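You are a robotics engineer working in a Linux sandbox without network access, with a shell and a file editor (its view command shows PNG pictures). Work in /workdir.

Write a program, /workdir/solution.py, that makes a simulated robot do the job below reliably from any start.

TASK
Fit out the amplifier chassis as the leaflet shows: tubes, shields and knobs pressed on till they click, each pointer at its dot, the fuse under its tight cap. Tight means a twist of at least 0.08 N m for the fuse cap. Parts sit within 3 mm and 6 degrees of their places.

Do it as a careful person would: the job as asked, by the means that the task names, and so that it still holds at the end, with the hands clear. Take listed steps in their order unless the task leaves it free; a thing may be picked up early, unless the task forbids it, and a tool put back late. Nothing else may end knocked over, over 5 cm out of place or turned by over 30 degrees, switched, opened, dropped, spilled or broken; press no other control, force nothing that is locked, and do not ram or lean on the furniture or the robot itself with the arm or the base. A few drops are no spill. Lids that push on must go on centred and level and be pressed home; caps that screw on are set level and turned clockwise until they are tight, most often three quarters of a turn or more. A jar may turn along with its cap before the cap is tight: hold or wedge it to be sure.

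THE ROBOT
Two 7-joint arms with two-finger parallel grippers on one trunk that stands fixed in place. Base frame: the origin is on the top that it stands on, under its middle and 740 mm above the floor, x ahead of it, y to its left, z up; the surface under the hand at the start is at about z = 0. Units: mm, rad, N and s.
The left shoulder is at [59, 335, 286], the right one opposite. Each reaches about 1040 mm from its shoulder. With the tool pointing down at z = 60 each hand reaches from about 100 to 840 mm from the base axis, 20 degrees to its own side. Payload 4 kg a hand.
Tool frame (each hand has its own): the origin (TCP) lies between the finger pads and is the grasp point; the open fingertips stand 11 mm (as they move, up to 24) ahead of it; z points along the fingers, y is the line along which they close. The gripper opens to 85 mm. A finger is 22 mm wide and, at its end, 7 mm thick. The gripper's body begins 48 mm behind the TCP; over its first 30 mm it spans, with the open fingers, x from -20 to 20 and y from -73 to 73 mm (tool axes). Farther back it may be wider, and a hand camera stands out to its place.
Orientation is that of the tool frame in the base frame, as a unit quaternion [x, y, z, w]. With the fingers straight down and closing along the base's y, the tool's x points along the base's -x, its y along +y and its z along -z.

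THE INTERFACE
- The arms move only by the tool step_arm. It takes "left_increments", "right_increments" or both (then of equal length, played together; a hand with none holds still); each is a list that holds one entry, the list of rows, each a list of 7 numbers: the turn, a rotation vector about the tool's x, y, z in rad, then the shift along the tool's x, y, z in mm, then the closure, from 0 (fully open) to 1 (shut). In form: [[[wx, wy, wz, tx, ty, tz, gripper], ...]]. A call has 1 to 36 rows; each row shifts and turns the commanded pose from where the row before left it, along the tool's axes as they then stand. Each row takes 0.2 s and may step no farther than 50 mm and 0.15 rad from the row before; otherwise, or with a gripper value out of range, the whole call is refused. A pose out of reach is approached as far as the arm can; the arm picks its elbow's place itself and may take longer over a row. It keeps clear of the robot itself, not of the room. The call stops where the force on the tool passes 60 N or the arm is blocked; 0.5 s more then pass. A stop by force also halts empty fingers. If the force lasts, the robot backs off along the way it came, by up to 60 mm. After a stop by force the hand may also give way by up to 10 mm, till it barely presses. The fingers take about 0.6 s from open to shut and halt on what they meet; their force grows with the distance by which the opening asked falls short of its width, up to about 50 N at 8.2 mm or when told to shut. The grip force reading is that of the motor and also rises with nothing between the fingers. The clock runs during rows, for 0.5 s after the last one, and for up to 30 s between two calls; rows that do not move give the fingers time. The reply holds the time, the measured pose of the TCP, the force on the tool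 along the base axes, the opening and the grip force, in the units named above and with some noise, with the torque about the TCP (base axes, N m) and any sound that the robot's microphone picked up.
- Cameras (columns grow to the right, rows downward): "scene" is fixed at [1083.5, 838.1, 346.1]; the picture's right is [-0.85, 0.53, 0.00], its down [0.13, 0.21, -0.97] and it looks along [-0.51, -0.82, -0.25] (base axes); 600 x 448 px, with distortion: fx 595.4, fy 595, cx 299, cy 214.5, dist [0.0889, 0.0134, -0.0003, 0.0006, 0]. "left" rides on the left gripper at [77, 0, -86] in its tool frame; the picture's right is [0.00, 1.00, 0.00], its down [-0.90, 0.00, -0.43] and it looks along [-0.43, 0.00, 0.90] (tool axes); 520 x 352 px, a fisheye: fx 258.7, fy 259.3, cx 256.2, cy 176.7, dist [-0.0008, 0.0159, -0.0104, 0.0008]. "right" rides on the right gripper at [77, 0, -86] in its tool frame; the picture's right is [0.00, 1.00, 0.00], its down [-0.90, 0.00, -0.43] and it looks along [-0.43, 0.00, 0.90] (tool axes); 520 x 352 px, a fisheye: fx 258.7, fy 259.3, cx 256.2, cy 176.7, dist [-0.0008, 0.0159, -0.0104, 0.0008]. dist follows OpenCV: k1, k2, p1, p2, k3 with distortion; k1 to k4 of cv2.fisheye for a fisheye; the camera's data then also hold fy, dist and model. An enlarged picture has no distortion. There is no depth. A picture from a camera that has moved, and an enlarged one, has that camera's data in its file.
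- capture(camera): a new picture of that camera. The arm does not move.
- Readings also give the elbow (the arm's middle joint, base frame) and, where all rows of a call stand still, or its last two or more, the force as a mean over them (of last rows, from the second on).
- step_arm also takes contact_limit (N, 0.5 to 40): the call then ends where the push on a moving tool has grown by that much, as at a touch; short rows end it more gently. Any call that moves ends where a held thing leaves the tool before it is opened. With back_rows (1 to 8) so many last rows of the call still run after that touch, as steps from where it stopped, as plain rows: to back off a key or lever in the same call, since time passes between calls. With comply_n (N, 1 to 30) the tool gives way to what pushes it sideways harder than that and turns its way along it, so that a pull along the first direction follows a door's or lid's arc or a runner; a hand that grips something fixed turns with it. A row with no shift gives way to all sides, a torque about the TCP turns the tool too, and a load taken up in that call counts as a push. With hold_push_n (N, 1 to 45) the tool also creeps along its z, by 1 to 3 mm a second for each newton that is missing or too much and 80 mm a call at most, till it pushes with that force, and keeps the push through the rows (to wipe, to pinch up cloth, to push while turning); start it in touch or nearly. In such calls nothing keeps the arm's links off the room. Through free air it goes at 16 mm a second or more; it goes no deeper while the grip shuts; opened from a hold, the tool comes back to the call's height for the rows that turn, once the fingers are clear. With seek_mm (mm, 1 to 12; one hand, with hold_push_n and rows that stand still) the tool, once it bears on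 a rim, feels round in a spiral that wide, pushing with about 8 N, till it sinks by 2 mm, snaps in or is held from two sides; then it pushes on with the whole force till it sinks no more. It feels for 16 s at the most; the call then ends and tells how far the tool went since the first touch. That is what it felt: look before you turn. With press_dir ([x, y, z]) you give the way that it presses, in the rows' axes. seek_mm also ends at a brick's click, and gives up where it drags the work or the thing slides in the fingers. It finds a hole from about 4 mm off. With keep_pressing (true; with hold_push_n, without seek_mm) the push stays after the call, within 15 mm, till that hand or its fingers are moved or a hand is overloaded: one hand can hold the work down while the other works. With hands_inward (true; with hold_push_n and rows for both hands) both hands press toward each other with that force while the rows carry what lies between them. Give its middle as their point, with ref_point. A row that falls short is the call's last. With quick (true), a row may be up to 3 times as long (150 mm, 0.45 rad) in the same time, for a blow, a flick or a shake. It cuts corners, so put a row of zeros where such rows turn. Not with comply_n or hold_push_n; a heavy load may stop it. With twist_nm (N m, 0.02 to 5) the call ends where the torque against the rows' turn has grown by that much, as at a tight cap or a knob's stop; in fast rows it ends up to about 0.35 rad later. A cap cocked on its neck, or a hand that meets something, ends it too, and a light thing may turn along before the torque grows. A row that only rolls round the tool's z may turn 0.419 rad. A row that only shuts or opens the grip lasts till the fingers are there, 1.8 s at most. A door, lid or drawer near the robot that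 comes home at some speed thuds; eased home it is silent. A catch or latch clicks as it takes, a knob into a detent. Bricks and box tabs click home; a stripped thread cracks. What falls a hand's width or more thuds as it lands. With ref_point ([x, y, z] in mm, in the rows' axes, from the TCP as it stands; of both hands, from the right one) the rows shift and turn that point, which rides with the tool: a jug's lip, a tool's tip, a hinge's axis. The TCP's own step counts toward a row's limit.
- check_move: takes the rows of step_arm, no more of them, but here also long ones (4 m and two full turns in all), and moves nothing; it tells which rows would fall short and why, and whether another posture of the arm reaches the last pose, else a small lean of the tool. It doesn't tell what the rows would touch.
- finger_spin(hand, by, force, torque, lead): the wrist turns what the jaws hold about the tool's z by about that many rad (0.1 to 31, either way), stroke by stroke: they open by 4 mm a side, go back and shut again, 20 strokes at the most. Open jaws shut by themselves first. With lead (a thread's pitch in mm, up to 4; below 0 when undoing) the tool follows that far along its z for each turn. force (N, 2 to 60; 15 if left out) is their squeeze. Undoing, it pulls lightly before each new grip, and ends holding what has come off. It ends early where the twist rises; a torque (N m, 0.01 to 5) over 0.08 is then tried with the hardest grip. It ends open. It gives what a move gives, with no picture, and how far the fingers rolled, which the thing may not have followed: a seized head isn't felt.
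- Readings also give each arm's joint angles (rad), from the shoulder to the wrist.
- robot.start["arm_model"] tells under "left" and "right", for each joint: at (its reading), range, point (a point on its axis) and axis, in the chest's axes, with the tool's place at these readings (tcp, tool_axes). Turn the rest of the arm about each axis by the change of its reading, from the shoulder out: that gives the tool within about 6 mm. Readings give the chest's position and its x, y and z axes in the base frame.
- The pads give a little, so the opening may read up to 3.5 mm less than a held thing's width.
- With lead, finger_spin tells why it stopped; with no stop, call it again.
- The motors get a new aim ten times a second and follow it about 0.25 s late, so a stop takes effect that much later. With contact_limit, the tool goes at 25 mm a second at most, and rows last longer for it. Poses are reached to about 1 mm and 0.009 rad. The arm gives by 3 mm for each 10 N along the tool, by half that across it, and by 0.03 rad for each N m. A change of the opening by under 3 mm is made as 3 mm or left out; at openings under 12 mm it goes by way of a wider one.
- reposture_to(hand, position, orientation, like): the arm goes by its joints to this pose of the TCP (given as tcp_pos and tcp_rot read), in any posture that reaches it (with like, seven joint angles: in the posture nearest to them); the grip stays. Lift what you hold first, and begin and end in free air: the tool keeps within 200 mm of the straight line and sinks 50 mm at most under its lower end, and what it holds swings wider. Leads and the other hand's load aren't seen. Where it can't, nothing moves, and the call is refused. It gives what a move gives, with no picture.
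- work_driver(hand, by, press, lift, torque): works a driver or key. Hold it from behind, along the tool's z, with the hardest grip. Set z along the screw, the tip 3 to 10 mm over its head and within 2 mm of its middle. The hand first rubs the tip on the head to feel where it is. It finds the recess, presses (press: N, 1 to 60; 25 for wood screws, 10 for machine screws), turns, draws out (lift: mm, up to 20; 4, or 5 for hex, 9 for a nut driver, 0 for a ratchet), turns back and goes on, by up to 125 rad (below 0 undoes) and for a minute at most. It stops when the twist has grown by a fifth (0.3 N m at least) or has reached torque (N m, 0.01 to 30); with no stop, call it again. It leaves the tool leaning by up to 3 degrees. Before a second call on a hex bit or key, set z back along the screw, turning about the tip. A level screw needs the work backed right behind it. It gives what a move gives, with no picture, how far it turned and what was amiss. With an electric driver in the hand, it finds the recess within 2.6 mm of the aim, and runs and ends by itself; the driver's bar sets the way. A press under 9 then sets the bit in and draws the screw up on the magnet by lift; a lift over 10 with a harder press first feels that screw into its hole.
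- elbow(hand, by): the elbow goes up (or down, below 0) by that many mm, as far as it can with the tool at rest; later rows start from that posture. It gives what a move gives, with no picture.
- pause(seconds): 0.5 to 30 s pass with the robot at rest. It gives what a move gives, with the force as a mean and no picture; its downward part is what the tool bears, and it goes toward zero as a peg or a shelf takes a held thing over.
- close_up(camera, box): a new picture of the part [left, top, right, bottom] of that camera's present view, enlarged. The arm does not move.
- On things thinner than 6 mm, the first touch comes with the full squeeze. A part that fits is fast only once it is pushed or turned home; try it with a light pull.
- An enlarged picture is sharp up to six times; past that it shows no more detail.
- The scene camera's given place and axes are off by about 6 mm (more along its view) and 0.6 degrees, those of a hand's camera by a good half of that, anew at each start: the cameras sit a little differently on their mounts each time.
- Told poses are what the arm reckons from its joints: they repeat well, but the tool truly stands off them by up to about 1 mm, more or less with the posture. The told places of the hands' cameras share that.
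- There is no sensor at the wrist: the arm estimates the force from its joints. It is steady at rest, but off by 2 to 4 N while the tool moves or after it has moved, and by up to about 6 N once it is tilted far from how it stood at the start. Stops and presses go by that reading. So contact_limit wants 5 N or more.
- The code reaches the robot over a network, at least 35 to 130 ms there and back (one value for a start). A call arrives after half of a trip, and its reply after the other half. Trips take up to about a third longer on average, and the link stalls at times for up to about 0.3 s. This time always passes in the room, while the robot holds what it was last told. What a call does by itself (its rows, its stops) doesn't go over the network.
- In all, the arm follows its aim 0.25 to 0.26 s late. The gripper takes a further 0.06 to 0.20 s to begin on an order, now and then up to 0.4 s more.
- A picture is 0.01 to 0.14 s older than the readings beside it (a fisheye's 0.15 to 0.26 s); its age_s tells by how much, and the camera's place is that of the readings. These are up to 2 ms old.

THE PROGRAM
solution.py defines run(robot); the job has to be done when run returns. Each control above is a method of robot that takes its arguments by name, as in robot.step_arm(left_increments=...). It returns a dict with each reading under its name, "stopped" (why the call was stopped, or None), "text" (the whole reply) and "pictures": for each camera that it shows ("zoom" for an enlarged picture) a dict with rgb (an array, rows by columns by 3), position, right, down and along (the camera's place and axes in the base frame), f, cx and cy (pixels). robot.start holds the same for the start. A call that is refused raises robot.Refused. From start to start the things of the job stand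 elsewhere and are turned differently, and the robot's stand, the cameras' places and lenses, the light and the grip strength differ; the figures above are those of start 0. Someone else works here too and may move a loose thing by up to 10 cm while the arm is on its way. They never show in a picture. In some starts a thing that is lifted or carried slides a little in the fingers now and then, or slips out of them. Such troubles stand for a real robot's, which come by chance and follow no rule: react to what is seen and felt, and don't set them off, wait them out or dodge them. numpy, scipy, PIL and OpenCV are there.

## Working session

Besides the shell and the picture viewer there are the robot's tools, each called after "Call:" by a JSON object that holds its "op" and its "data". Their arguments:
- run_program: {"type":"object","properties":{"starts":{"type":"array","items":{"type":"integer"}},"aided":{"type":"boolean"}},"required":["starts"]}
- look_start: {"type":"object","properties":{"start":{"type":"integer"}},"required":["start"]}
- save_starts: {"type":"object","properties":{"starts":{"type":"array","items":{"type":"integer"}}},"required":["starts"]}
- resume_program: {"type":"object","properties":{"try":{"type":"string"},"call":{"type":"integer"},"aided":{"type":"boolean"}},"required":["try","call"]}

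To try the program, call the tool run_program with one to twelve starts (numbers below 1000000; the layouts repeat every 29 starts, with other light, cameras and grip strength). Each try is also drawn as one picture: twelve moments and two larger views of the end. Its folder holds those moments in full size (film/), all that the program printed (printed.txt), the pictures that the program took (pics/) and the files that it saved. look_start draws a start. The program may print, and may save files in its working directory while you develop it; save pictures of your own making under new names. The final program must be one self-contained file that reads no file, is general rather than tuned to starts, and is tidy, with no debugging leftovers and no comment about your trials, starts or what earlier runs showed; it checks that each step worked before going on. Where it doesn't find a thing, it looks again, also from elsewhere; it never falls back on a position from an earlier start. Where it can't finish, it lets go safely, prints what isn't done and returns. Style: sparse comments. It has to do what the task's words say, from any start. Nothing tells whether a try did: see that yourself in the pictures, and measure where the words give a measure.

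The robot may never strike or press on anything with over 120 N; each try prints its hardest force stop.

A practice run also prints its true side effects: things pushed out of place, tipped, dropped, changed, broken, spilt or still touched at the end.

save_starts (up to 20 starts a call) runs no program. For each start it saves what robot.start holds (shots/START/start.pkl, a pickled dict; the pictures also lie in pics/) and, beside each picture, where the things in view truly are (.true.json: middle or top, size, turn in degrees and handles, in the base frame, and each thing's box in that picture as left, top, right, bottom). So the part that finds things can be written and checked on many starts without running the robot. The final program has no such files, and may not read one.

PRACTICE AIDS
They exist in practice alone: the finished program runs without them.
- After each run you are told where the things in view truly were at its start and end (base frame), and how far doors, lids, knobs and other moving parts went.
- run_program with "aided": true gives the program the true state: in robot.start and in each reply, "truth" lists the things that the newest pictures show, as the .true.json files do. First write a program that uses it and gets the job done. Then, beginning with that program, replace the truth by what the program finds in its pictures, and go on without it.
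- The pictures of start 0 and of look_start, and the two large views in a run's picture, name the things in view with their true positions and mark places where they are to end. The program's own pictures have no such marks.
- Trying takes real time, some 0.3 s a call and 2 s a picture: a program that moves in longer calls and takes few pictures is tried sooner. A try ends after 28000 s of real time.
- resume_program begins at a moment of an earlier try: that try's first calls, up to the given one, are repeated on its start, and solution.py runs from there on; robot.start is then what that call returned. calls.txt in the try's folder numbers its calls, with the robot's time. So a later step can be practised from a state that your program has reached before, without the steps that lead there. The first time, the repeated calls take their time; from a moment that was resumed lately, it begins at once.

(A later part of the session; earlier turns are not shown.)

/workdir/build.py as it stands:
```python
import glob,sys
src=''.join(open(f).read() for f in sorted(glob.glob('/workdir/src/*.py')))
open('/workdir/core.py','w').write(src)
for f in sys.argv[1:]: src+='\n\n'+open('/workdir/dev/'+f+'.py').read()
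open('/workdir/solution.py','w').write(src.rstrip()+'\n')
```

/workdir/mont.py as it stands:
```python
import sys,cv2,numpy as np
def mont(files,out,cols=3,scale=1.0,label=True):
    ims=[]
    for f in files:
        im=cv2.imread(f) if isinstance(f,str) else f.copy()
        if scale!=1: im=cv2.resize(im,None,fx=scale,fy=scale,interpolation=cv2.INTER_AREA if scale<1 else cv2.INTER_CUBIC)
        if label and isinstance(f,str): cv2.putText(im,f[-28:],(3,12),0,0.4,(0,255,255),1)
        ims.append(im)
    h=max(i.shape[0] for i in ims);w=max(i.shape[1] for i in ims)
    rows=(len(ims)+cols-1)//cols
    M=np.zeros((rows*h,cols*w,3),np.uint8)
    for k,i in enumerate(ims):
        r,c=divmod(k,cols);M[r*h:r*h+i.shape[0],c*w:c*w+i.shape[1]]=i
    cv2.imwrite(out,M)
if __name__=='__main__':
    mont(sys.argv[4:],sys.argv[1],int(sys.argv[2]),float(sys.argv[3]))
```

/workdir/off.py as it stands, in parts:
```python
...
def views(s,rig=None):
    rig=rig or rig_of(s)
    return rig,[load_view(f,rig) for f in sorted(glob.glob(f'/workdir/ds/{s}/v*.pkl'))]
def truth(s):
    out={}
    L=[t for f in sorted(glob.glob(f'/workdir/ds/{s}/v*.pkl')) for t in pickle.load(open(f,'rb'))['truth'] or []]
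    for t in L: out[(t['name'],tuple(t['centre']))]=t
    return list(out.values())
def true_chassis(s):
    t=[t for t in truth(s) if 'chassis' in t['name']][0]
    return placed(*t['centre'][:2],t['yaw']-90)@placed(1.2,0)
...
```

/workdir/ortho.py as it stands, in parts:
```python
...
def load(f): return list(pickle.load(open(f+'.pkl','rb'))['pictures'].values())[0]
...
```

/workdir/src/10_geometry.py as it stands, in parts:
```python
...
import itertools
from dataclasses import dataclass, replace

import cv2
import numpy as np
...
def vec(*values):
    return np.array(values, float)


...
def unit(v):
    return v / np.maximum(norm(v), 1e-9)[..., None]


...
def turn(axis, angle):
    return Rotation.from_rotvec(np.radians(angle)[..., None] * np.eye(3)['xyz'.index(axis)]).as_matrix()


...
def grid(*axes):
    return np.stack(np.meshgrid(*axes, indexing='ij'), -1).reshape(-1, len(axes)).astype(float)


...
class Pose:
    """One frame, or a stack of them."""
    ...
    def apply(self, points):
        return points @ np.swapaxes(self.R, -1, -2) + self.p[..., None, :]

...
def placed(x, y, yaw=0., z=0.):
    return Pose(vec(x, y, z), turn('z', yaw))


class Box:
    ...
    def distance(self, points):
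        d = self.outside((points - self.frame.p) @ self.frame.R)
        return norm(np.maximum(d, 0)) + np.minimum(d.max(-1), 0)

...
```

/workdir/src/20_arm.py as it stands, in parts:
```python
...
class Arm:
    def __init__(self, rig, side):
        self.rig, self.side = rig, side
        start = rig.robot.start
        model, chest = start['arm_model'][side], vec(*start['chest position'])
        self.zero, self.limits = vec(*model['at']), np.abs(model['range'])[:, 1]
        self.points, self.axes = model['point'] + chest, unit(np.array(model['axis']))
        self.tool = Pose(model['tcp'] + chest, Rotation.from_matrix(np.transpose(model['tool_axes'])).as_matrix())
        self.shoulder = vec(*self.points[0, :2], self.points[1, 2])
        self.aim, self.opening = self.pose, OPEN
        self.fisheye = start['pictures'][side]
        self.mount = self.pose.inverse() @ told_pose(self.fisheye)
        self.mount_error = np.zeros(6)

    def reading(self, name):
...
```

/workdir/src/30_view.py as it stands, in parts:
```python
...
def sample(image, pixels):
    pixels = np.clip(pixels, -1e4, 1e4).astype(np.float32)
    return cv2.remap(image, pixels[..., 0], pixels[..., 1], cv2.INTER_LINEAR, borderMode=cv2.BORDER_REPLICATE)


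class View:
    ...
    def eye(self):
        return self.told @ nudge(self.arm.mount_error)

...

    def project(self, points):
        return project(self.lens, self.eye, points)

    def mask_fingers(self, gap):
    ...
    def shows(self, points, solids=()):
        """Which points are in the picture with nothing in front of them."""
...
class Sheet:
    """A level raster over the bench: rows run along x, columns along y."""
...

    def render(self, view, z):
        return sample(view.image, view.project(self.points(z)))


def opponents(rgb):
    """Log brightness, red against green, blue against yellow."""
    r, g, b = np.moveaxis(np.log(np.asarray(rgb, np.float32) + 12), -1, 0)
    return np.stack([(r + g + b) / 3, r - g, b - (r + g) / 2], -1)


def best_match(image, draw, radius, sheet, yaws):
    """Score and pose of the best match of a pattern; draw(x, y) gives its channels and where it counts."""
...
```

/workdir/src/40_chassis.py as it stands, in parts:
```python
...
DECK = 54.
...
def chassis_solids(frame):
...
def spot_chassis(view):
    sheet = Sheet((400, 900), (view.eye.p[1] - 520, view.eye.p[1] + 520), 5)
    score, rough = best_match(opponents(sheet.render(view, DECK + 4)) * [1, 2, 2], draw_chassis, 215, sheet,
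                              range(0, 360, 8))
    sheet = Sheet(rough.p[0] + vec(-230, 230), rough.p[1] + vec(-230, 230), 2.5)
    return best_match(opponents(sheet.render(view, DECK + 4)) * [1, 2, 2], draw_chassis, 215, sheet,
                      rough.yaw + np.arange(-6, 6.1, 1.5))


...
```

View /workdir/v/m.png

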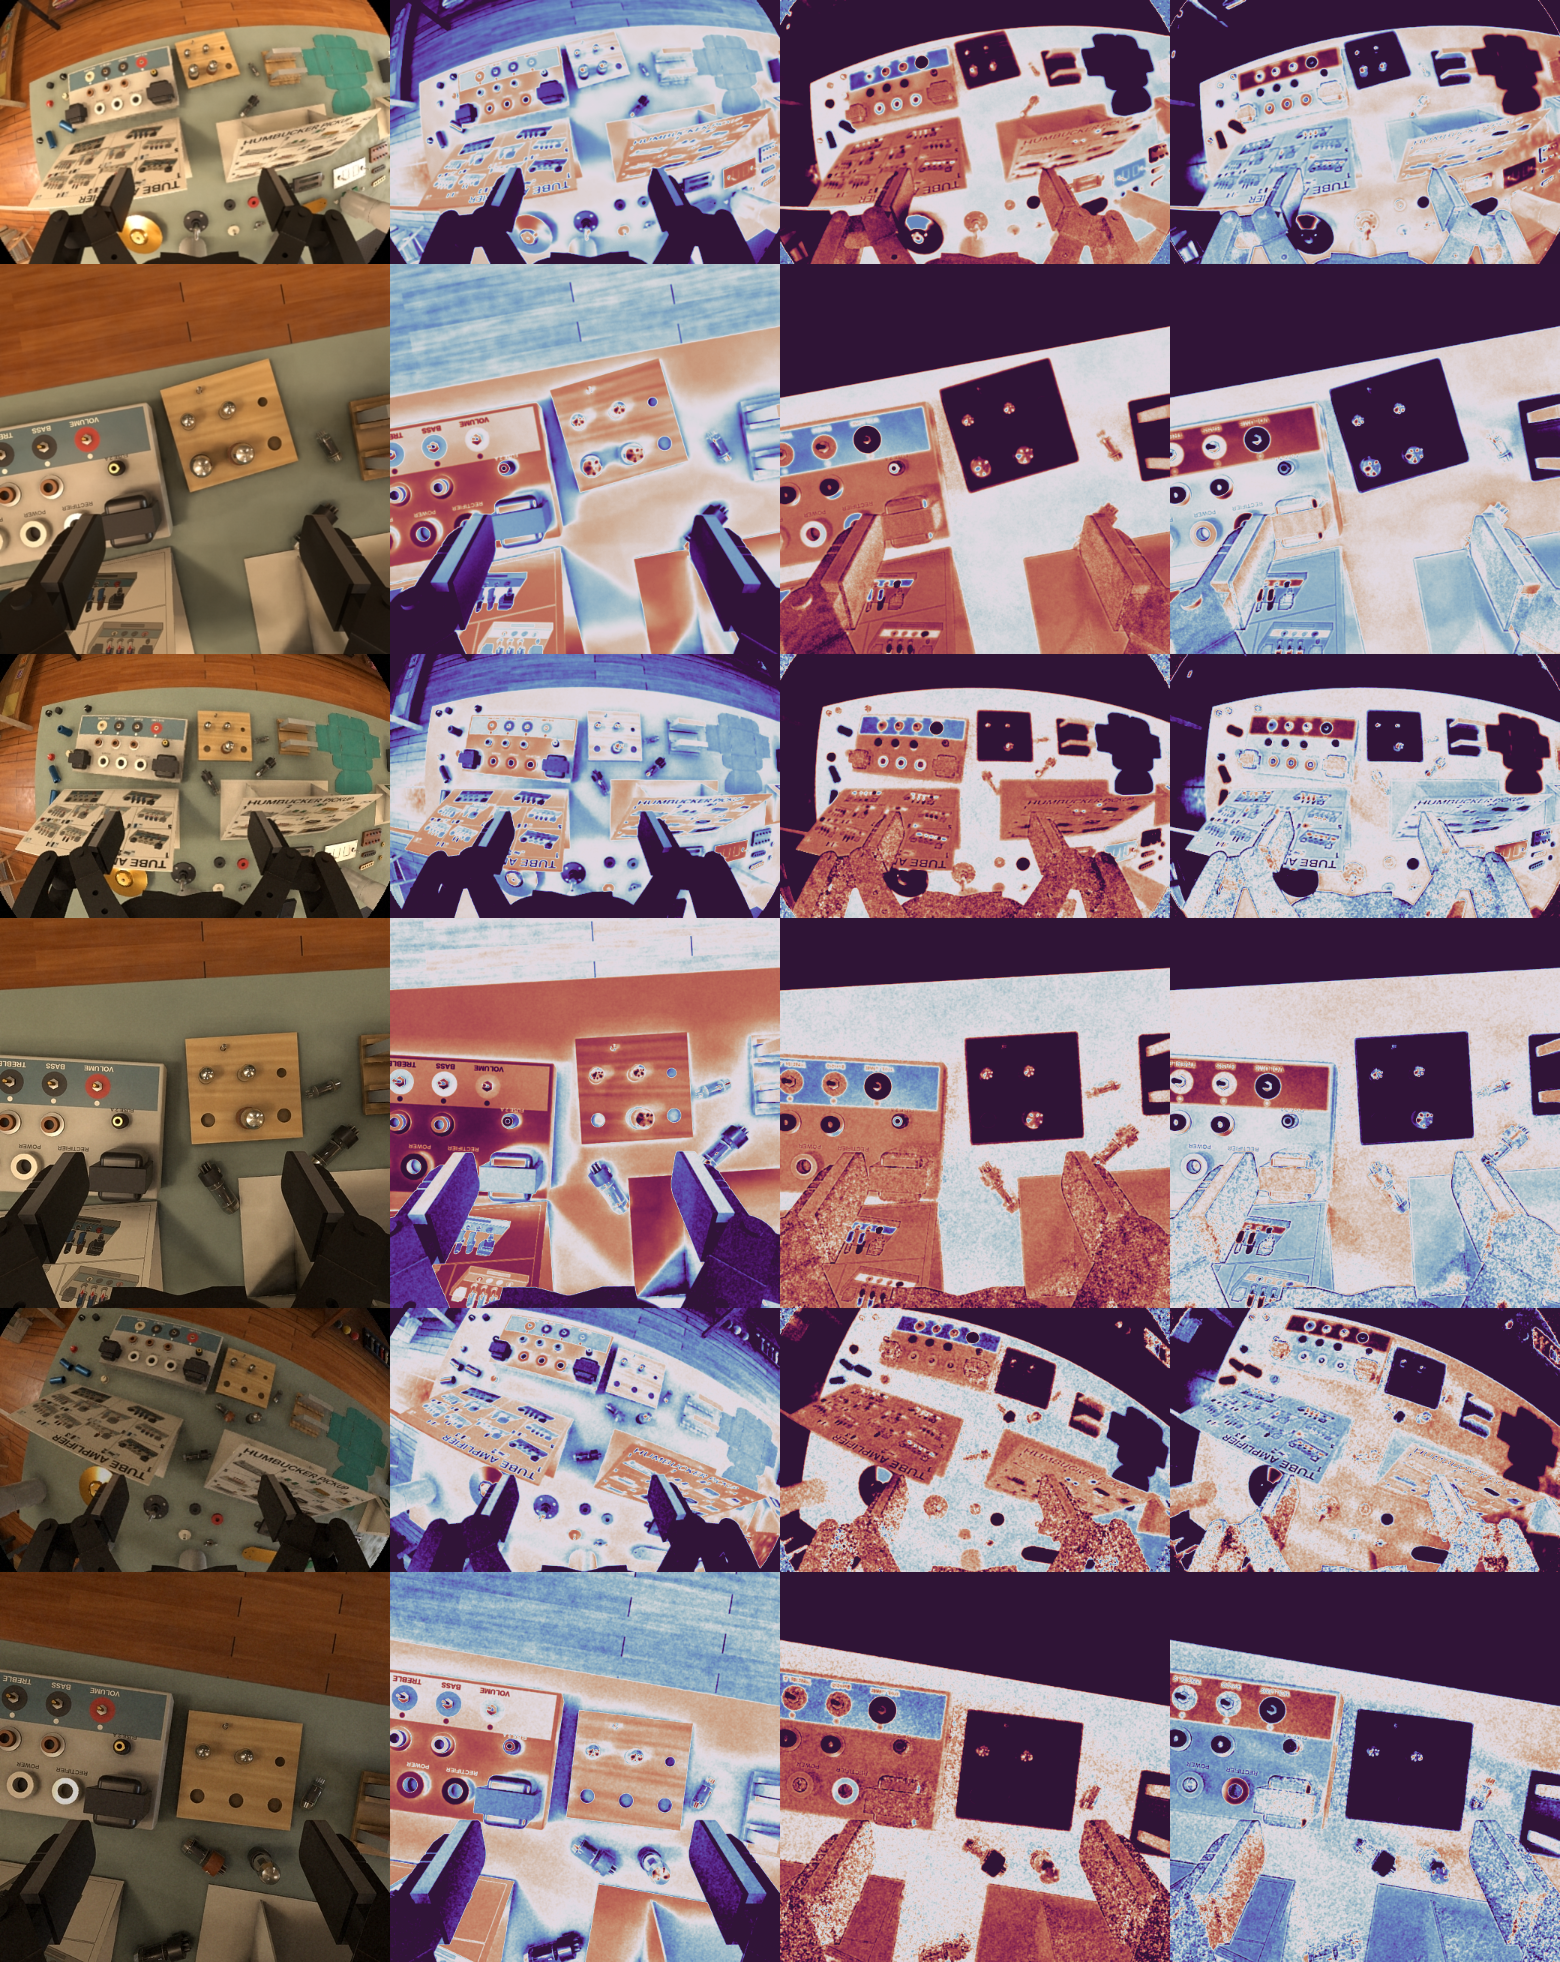

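```bash
cd /workdir
python3 - <<'E'
s=open('/workdir/src/30_view.py').read()
s=s.replace('''    def project(self, points):
        return project(self.lens, self.eye, points)
''','''    @cached_property
    def colours(self):
        """The picture's opponent colours less the bench's."""
        colours = opponents(self.image)
        seen = cv2.blur(colours, (5, 5))[self.free > 0][::5]
        bench = self.arm.bench_colour
        for width in (0.05, 0.04, 0.03):
            near = (np.abs(seen - bench) < [1.5, width, 3 * width]).all(1)
            if near.mean() > 0.04:
                bench = np.median(seen[near], 0)
        return colours - bench.astype(np.float32)

    @cached_property
    def surfaces(self):
        """Two masks: bare bench, and what is white, grey or black."""
        light, red, blue = cv2.split(cv2.GaussianBlur(self.colours, (0, 0), 1.2))
        return np.dstack([(np.abs(red) < 0.05) & (np.abs(blue) < 0.15) & (light > -0.9),
                          (np.abs(red - 0.13) < 0.075) & (np.abs(blue + 0.03) < 0.2)]).astype(np.float32)

    def project(self, points):
        return project(self.lens, self.eye, points)

    def pick(self, image, points):
        return sample(image, self.project(points).reshape(len(points), -1, 2)).reshape(*points.shape[:-1], -1)
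''')
s=s.replace('''    def render(self, view, z):
        return sample(view.image, view.project(self.points(z)))
''','''    def cell(self, points):
        index = ((points[..., :2] - self.origin) / self.pitch).round().astype(int)
        return tuple(np.moveaxis(index.clip(0, np.subtract(self.xy.shape[:2], 1)), -1, 0))
''')
open('/workdir/src/30_view.py','w').write(s)
s=open('/workdir/src/10_geometry.py').read()
s=s.replace("from dataclasses import dataclass, replace\n","from dataclasses import dataclass, replace\nfrom functools import cached_property\n")
open('/workdir/src/10_geometry.py','w').write(s)
s=open('/workdir/src/40_chassis.py').read()
s=s.replace("opponents(sheet.render(view, DECK + 4)) * [1, 2, 2]","opponents(view.pick(view.image, sheet.points(DECK + 4))) * [1, 2, 2]")
open('/workdir/src/40_chassis.py','w').write(s)
s=open('/workdir/src/20_arm.py').read()
s=s.replace("        self.mount_error = np.zeros(6)\n","        self.mount_error, self.bench_colour = np.zeros(6), None\n")
open('/workdir/src/20_arm.py','w').write(s)
E
cat > src/50_bench.py <<'E'
# ---------------------------------------------------------------- the bench and what stands on it

RACK_TOP = 20.
RACK_LARGE = [(-45, y) for y in (-58, 0, 58)]
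RACK_SMALL = [(20, y) for y in (-58, 0, 58)]
RACK_FUSE = [(62, 29)]
CLUTTER_HEIGHT = 95.


def bench_colour(view, chassis):
    """The commonest colour round the chassis, in opponent colours."""
    points = chassis.apply(grid(np.arange(-130, 131, 6), np.arange(-450, 451, 6), [0]))
    colours = opponents(view.pick(view.image, points[view.shows(points, chassis_solids(chassis)[:5])]))
    alike = (np.abs(colours[::7, None] - colours) < [0.6, 0.025, 0.06]).all(-1)
    return np.median(colours[alike[alike.sum(1).argmax()]], 0)


def leaflet_solids(frame):
    """A leaflet's stand: the foot plate, the board that leans back along x, and its two struts."""
    board = frame @ Pose(vec(-94, 0, 0), turn('y', 30.))
    solids = [Box(frame, (-97, 97), (-210, 210), (0, 3)), Box(board, (-3, 3), (-210, 210), (0, 307))]
    strut = frame @ Pose(vec(92, 0, 0), turn('y', -15.))
    return solids + [Box(strut, (-70, 0), (y - 3, y + 3), (0, 225)) for y in (-140, 140)]


def leaflet_outline(margin):
    """Points along the rims of board and plate, that far outside them."""
    slope = vec(0.5, 0, 0.866)
    points = [vec(-94, y, 0) + (307 + margin) * slope for y in np.linspace(-200, 200, 16)]
    points += [vec(x + np.sign(x) * margin, y, 0) for x in (-97, 97) for y in np.linspace(-200, 200, 12)]
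    for y in (-210 - margin, 210 + margin):
        points += [vec(-94, y, 0) + s * slope for s in np.linspace(20, 297, 10)]
        points += [vec(x, y, 0) for x in np.linspace(-80, 87, 6)]
    return np.array(points)


def fit_leaflet(views, frame):
    """Shifts a leaflet till there is paper just inside its outline and none outside; returns the contrast too."""
    for step, margin in ((20, 16), (12, 12), (8, 8), (4, 6), (2, 4), (1, 4)):
        frames = [frame @ placed(*move * [step, step, step / 4]) for move in grid(*[(0, -1, 1)] * 3)]
        score, count = 0, 1
        for view in views:
            inner, outer = (np.array([f.apply(leaflet_outline(m)) for f in frames])
                            for m in (-margin, margin)) if view is views[0] else (inner, outer)
            seen = view.shows(inner[0]) & view.shows(outer[0])
            paper = view.pick(view.surfaces, inner)[..., 1], view.pick(view.surfaces, outer)[..., 1]
            score, count = score + ((2 * paper[0] - 1 - paper[1]) * seen).sum(1), count + seen.sum()
        frame = frames[score.argmax()]
    return score.max() / count, frame


def draw_footprint(x, y):
    return (np.abs(x) < 97) & (np.abs(y) < 210), (np.abs(x) < 125) & (np.abs(y) < 238)


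def draw_rack(x, y):
    wood = (np.abs(x) < 80) & (np.abs(y) < 85)
    for places, radius in ((RACK_LARGE, 11), (RACK_SMALL, 7.5), (RACK_FUSE, 4)):
        for a, b in places:
            wood &= np.hypot(x - a, y - b) > radius
    return wood, (np.abs(x) < 94) & (np.abs(y) < 99)


def spot_rack(view, sheet, yaws):
    light, red, blue = np.moveaxis(view.pick(view.colours, sheet.points(RACK_TOP)), -1, 0)
    wood = np.clip(-blue / 0.3, 0, 1) * np.clip((0.5 - red) / 0.1, 0, 1) * np.clip(1.8 + 2 * light, 0, 1)
    return best_match(wood, draw_rack, 137, sheet, yaws)


def fit_rack(view, frame, turns=(0,)):
    sheet = Sheet(frame.p[0] + vec(-130, 130), frame.p[1] + vec(-130, 130), 1.25)
    return spot_rack(view, sheet, [frame.yaw + a + b for a in turns for b in np.arange(-6, 6.1, 1)])


class Clutter(Box):
    """Whatever else stands on the bench, as columns over its footprint."""

    def __init__(self, sheet, mask):
        super().__init__(placed(0, 0), (-2000, 2000), (-2000, 2000), (0, CLUTTER_HEIGHT))
        self.sheet = sheet
        self.away = ndimage.distance_transform_edt(~mask) * sheet.pitch if mask.any() else np.full(mask.shape, 99.)

    def outside(self, local):
        return np.stack([self.away[self.sheet.cell(local)] - 0.5, local[..., 2] - self.half[2]], -1)


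class Bench:
    """A map of the bench from all wide views so far."""

    def __init__(self, chassis):
        self.sheet = Sheet((60, 1000), chassis.p[1] + vec(-760, 640), 4)
        self.views, self.leaflets, self.rack, self.clutter = [], [], None, None
        self.bare = self.top = None

    def covered(self, solids, margin):
        points = self.sheet.points(2)
        return np.any([solid.distance(points) < margin for solid in solids], 0)

    def survey(self, chassis):
        points = self.sheet.points(0)
        seen = np.array([view.shows(points) & (unit(view.eye.p - points)[..., 2] > 0.55) for view in self.views])
        bare, paper = np.moveaxis([view.pick(view.surfaces, points) for view in self.views], -1, 0) * seen
        self.bare = ndimage.binary_opening(bare.max(0) > 0.5, iterations=1)
        hull = cv2.convexHull(np.argwhere(ndimage.binary_opening(self.bare, iterations=5))[:, ::-1].astype(np.int32))
        self.top = cv2.fillConvexPoly(np.zeros(self.bare.shape, np.uint8), hull, 1) > 0
        self.seen = seen.any(0)
        evidence = np.where(self.bare, -1, paper.sum(0) / np.maximum(seen.sum(0), 1))
        evidence[self.covered(chassis_solids(chassis)[:1], 5) | ~self.top] = -0.5
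        self.evidence = evidence.copy()
        self.leaflets = []
        for _ in range(3):
            rough = best_match(evidence, draw_footprint, 270, self.sheet, range(0, 180, 6))[1]
            score, frame = max((fit_leaflet(self.views, rough @ placed(x, 0, yaw)) for yaw in (0, 180)
                                for x in (-40, 0, 40)), key=lambda fit: fit[0])
            self.scores = getattr(self, 'scores', []) + [round(score, 2)]
            if score > 0.3:
                self.leaflets.append(frame)
            evidence[self.covered(leaflet_solids(frame if score > 0.3 else rough)[:1], 10)] = -0.5
E
python3 build.py; cat >> off.py <<'E'
ERRS=pickle.load(open('/workdir/errs.pkl','rb')) if os.path.exists('/workdir/errs.pkl') else {}
def setup(s):
    rig,V=views(s);C=true_chassis(s)
    for a in rig.arms:
        a.mount_error=ERRS.get((s,a.side),np.zeros(6))
        mine=[v for v in V if v.arm is a]
        if mine: a.bench_colour=bench_colour(mine[0],C)
    return rig,V,C
E
cat > t5.py <<'E'
from off import *
import time,sys
ims=[]
for s in map(int,sys.argv[1:] or range(29)):
    rig,V,C=setup(s);t=time.time()
    B=Bench(C);B.views=[v for v in V if v.lens.get('model')=='fisheye'];B.survey(C)
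    print(s,rig.arms[0].bench_colour,B.scores,[(f.p[:2].round().tolist(),round(f.yaw,1)) for f in B.leaflets],[(t['centre'][:2],t['yaw']) for t in truth(s) if 'leaflet' in t['name']],round(time.time()-t,1))
    im=np.dstack([(B.evidence*120+125).astype(np.uint8)]*3)
    for f in B.leaflets:
        c=B.sheet.cell(f.apply(leaflet_outline(0)));im[c]=(0,0,255)
    ims.append(im[::-1,::-1])
mont(ims,'v/m.png',5)
E
python3 t5.py 2>&1 | sed 's/np.float[0-9]*//g'
```

```text
0 [ 4.97  0.08 -0.31] [(0.42), (0.43), (-0.3)] [([423.0, -480.0], (0.0)), ([404.0, 79.0], (-179.5))] [] 4.2
1 [ 4.97  0.09 -0.31] [(0.39), (0.22), (0.22)] [([407.0, 494.0], (-178.2))] [] 3.5
2 [ 4.91  0.08 -0.33] [(0.49), (-0.32), (-0.31)] [([420.0, 60.0], (-178.2))] [([424.0, -480.0], -90.0)] 3.4
3 [ 4.8   0.06 -0.29] [(0.41), (0.55), (-0.19)] [([374.0, 22.0], (-0.2)), ([347.0, 572.0], (179.8))] [([347.0, 570.0], 90.0)] 3.5
4 [ 5.1   0.   -0.21] [(0.32), (0.27), (-0.29)] [([471.0, -430.0], (-0.7))] [] 3.5
5 [ 4.96 -0.05 -0.13] [(0.43), (0.37), (0.42)] [([421.0, -476.0], (-0.3)), ([423.0, 48.0], (179.2)), ([421.0, -474.0], (-0.2))] [] 3.6
6 [ 4.99  0.07 -0.31] [(-0.26), (-0.26), (-0.26)] [] [([407.0, 370.0], 87.0), ([424.0, -80.0], -90.0)] 3.6
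7 [ 5.    0.02 -0.24] [(0.33), (-0.38), (-0.38)] [([475.0, -432.0], (-179.8))] [([474.0, -430.0], -90.0)] 3.4
8 [ 4.96  0.1  -0.32] [(0.36), (0.53), (0.36)] [([427.0, -78.0], (-0.2)), ([400.0, 470.0], (179.8)), ([427.0, -78.0], (-0.2))] [([396.0, 470.0], 90.0)] 3.4
9 [ 4.99  0.04 -0.24] [(0.44), (0.52), (0.44)] [([422.0, -129.0], (-0.2)), ([419.0, 401.0], (174.5)), ([422.0, -129.0], (-0.2))] [] 3.5
10 [ 5.01  0.07 -0.28] [(0.38), (0.37), (0.37)] [([423.0, -480.0], (-0.3)), ([423.0, -479.0], (-0.2)), ([423.0, -479.0], (-0.2))] [] 3.5
11 [ 4.95  0.06 -0.31] [(0.34), (0.38), (-0.25)] [([473.0, -430.0], (-0.0)), ([456.0, 108.0], (178.8))] [] 3.9
12 [ 4.93  0.06 -0.28] [(0.28), (0.27), (0.27)] [] [([424.0, -480.0], -90.0)] 3.4
13 [ 5.01  0.04 -0.27] [(0.42), (0.51), (0.41)] [([423.0, -78.0], (-0.5)), ([398.0, 484.0], (179.8)), ([422.0, -79.0], (0.0))] [] 3.5
14 [ 4.81  0.06 -0.28] [(-0.33), (-0.33), (0.38)] [([451.0, 196.0], (-179.5))] [] 3.6
15 [ 4.85  0.07 -0.29] [(0.29), (0.45), (0.29)] [([362.0, 550.0], (177.8))] [] 4.0
16 [ 5.02  0.07 -0.28] [(-0.44), (-0.45), (-0.45)] [] [] 3.4
17 [ 5.06  0.03 -0.25] [(0.26), (0.26), (-0.45)] [] [] 3.6
18 [ 4.95  0.1  -0.34] [(0.45), (-0.32), (-0.31)] [([403.0, 69.0], (178.2))] [] 3.7
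19 [ 5.09  0.04 -0.25] [(0.42), (0.42), (0.42)] [([426.0, -130.0], (-0.3)), ([426.0, -130.0], (-0.2)), ([426.0, -130.0], (-0.2))] [([398.0, 418.0], 90.0), ([424.0, -130.0], -90.0)] 3.4
20 [ 5.06  0.04 -0.26] [(0.38), (0.23), (0.22)] [([454.0, 122.0], (-178.8))] [] 3.6
21 [ 4.88  0.07 -0.29] [(0.26), (0.46), (-0.53)] [([410.0, 68.0], (180.0))] [] 3.5
22 [ 4.88 -0.03 -0.18] [(0.36), (0.4), (0.4)] [([475.0, -428.0], (-179.5)), ([449.0, 122.0], (180.0)), ([449.0, 122.0], (180.0))] [] 3.6
23 [ 4.93  0.04 -0.29] [(0.32), (0.51), (0.51)] [([473.0, -82.0], (-0.0)), ([460.0, 476.0], (177.5)), ([460.0, 475.0], (177.5))] [] 3.7
24 [ 4.76  0.07 -0.31] [(0.42), (0.2), (0.19)] [([409.0, 95.0], (179.5))] [] 3.7
25 [ 4.87 -0.02 -0.18] [(0.37), (0.36), (0.36)] [([420.0, -480.0], (-0.0)), ([420.0, -480.0], (0.0)), ([420.0, -480.0], (0.0))] [([423.0, -480.0], -90.0)] 3.6
26 [ 4.88  0.08 -0.29] [(0.38), (0.6), (-0.37)] [([375.0, -28.0], (-0.2)), ([347.0, 519.0], (179.8))] [([347.0, 520.0], 90.0)] 3.8
27 [ 4.94  0.09 -0.32] [(0.47), (-0.31), (-0.31)] [([350.0, 554.0], (-179.3))] [([349.0, 550.0], 91.0), ([374.0, -30.0], -90.0)] 3.8
28 [ 4.7   0.02 -0.19] [(0.41), (0.57), (-0.16)] [([370.0, 19.0], (-0.0)), ([347.0, 571.0], (179.8))] [] 3.8
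```

View /workdir/v/m.png

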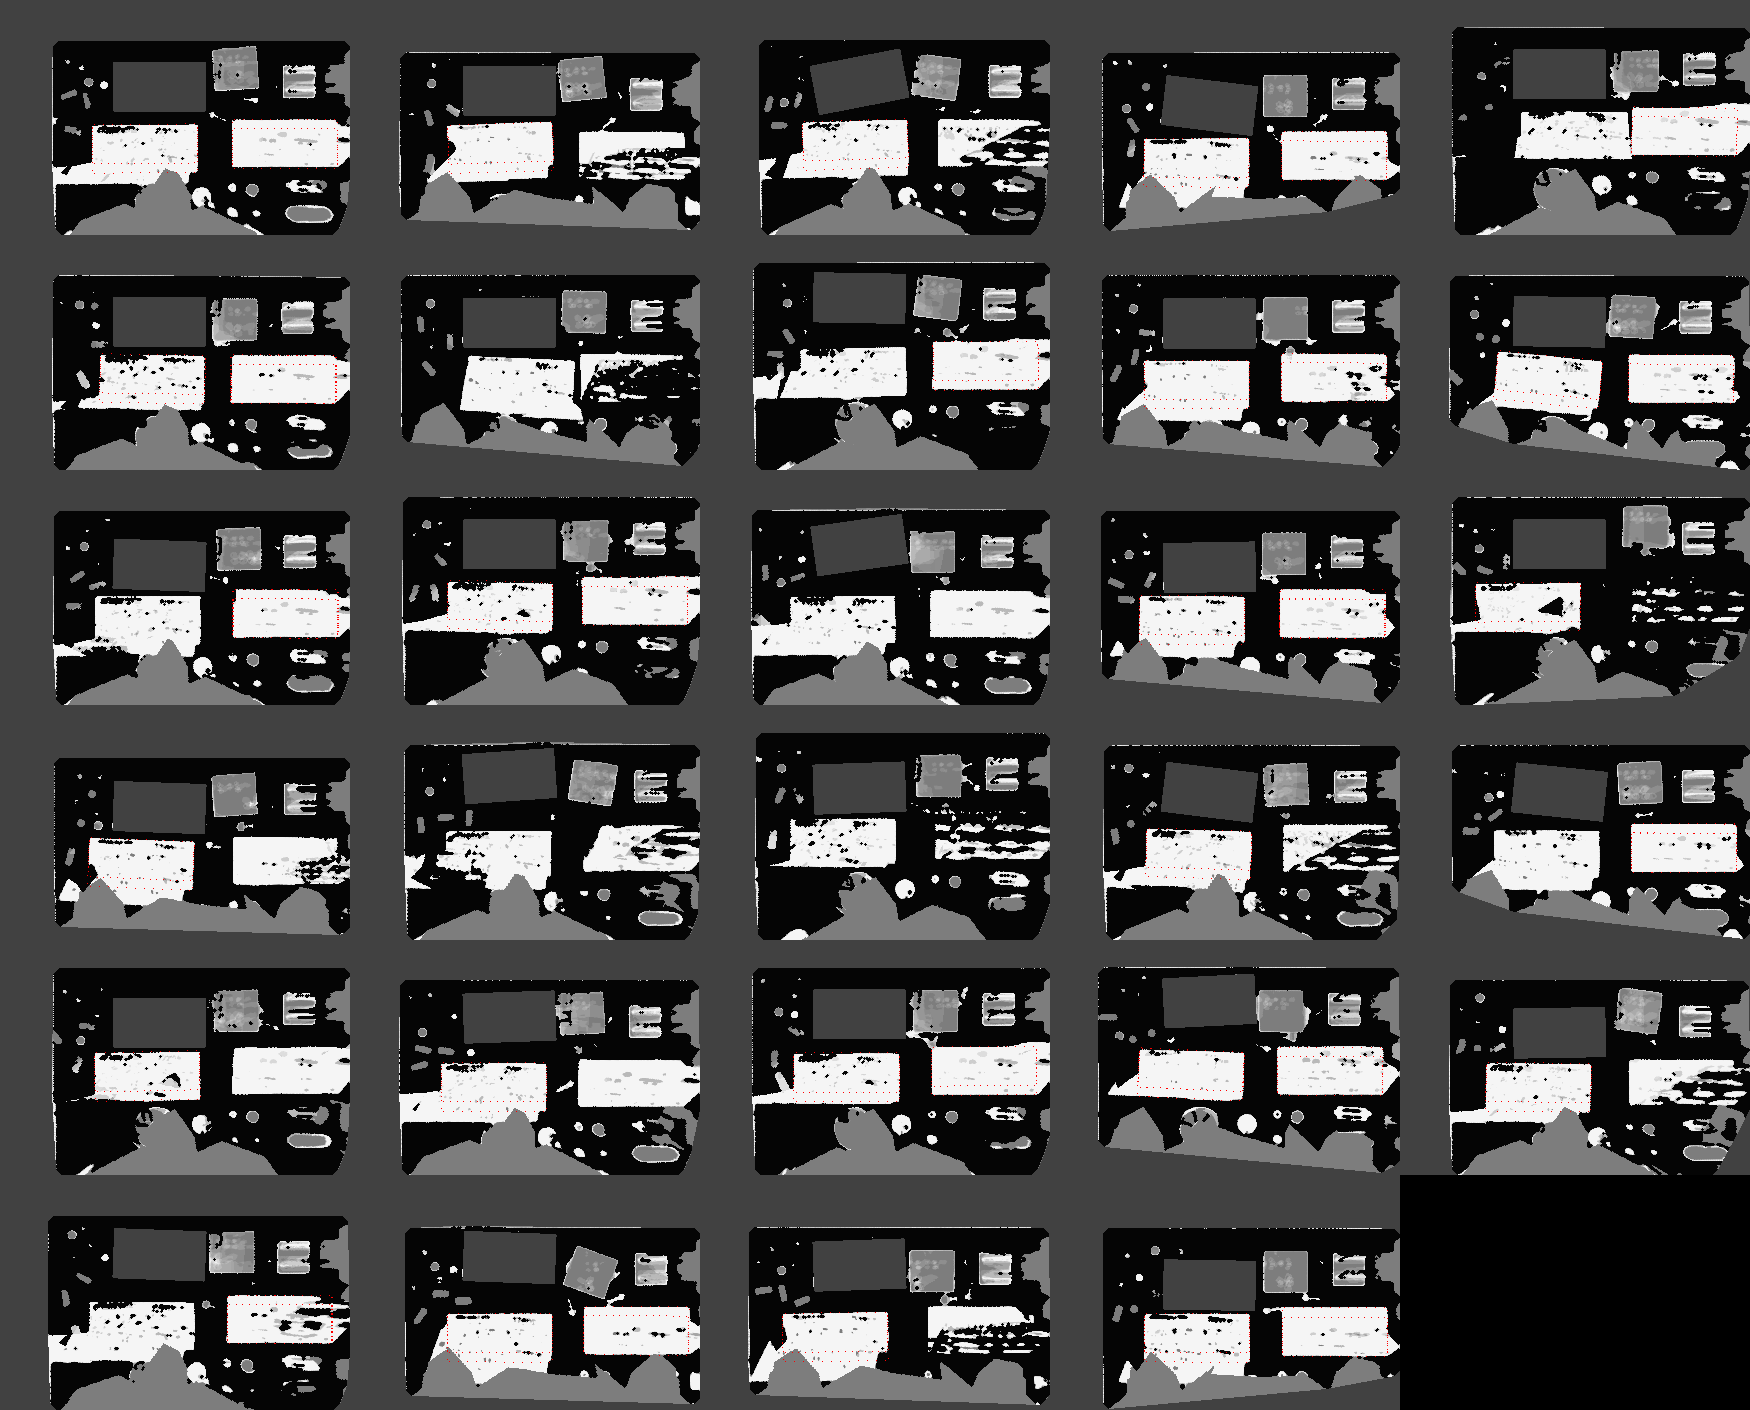

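```bash
cd /workdir && ls && wc -l src/*.py dev/*.py off.py build.py
```

```text
build.py
core.py
dev
ds
errs.pkl
fitch.py
kin.py
lib0.py
mont.py
off.py
ortho.py
pics
runs
shots
shown.py
showv.py
solution.py
src
start0
t1.py
t2.py
t3.py
t4.py
t5.py
tab.py
v
  134 src/10_geometry.py
  228 src/20_arm.py
  155 src/30_view.py
  113 src/40_chassis.py
  118 src/50_bench.py
   34 dev/hooks.py
   23 dev/phys.py
   32 dev/survey.py
   42 off.py
    5 build.py
  884 total
```

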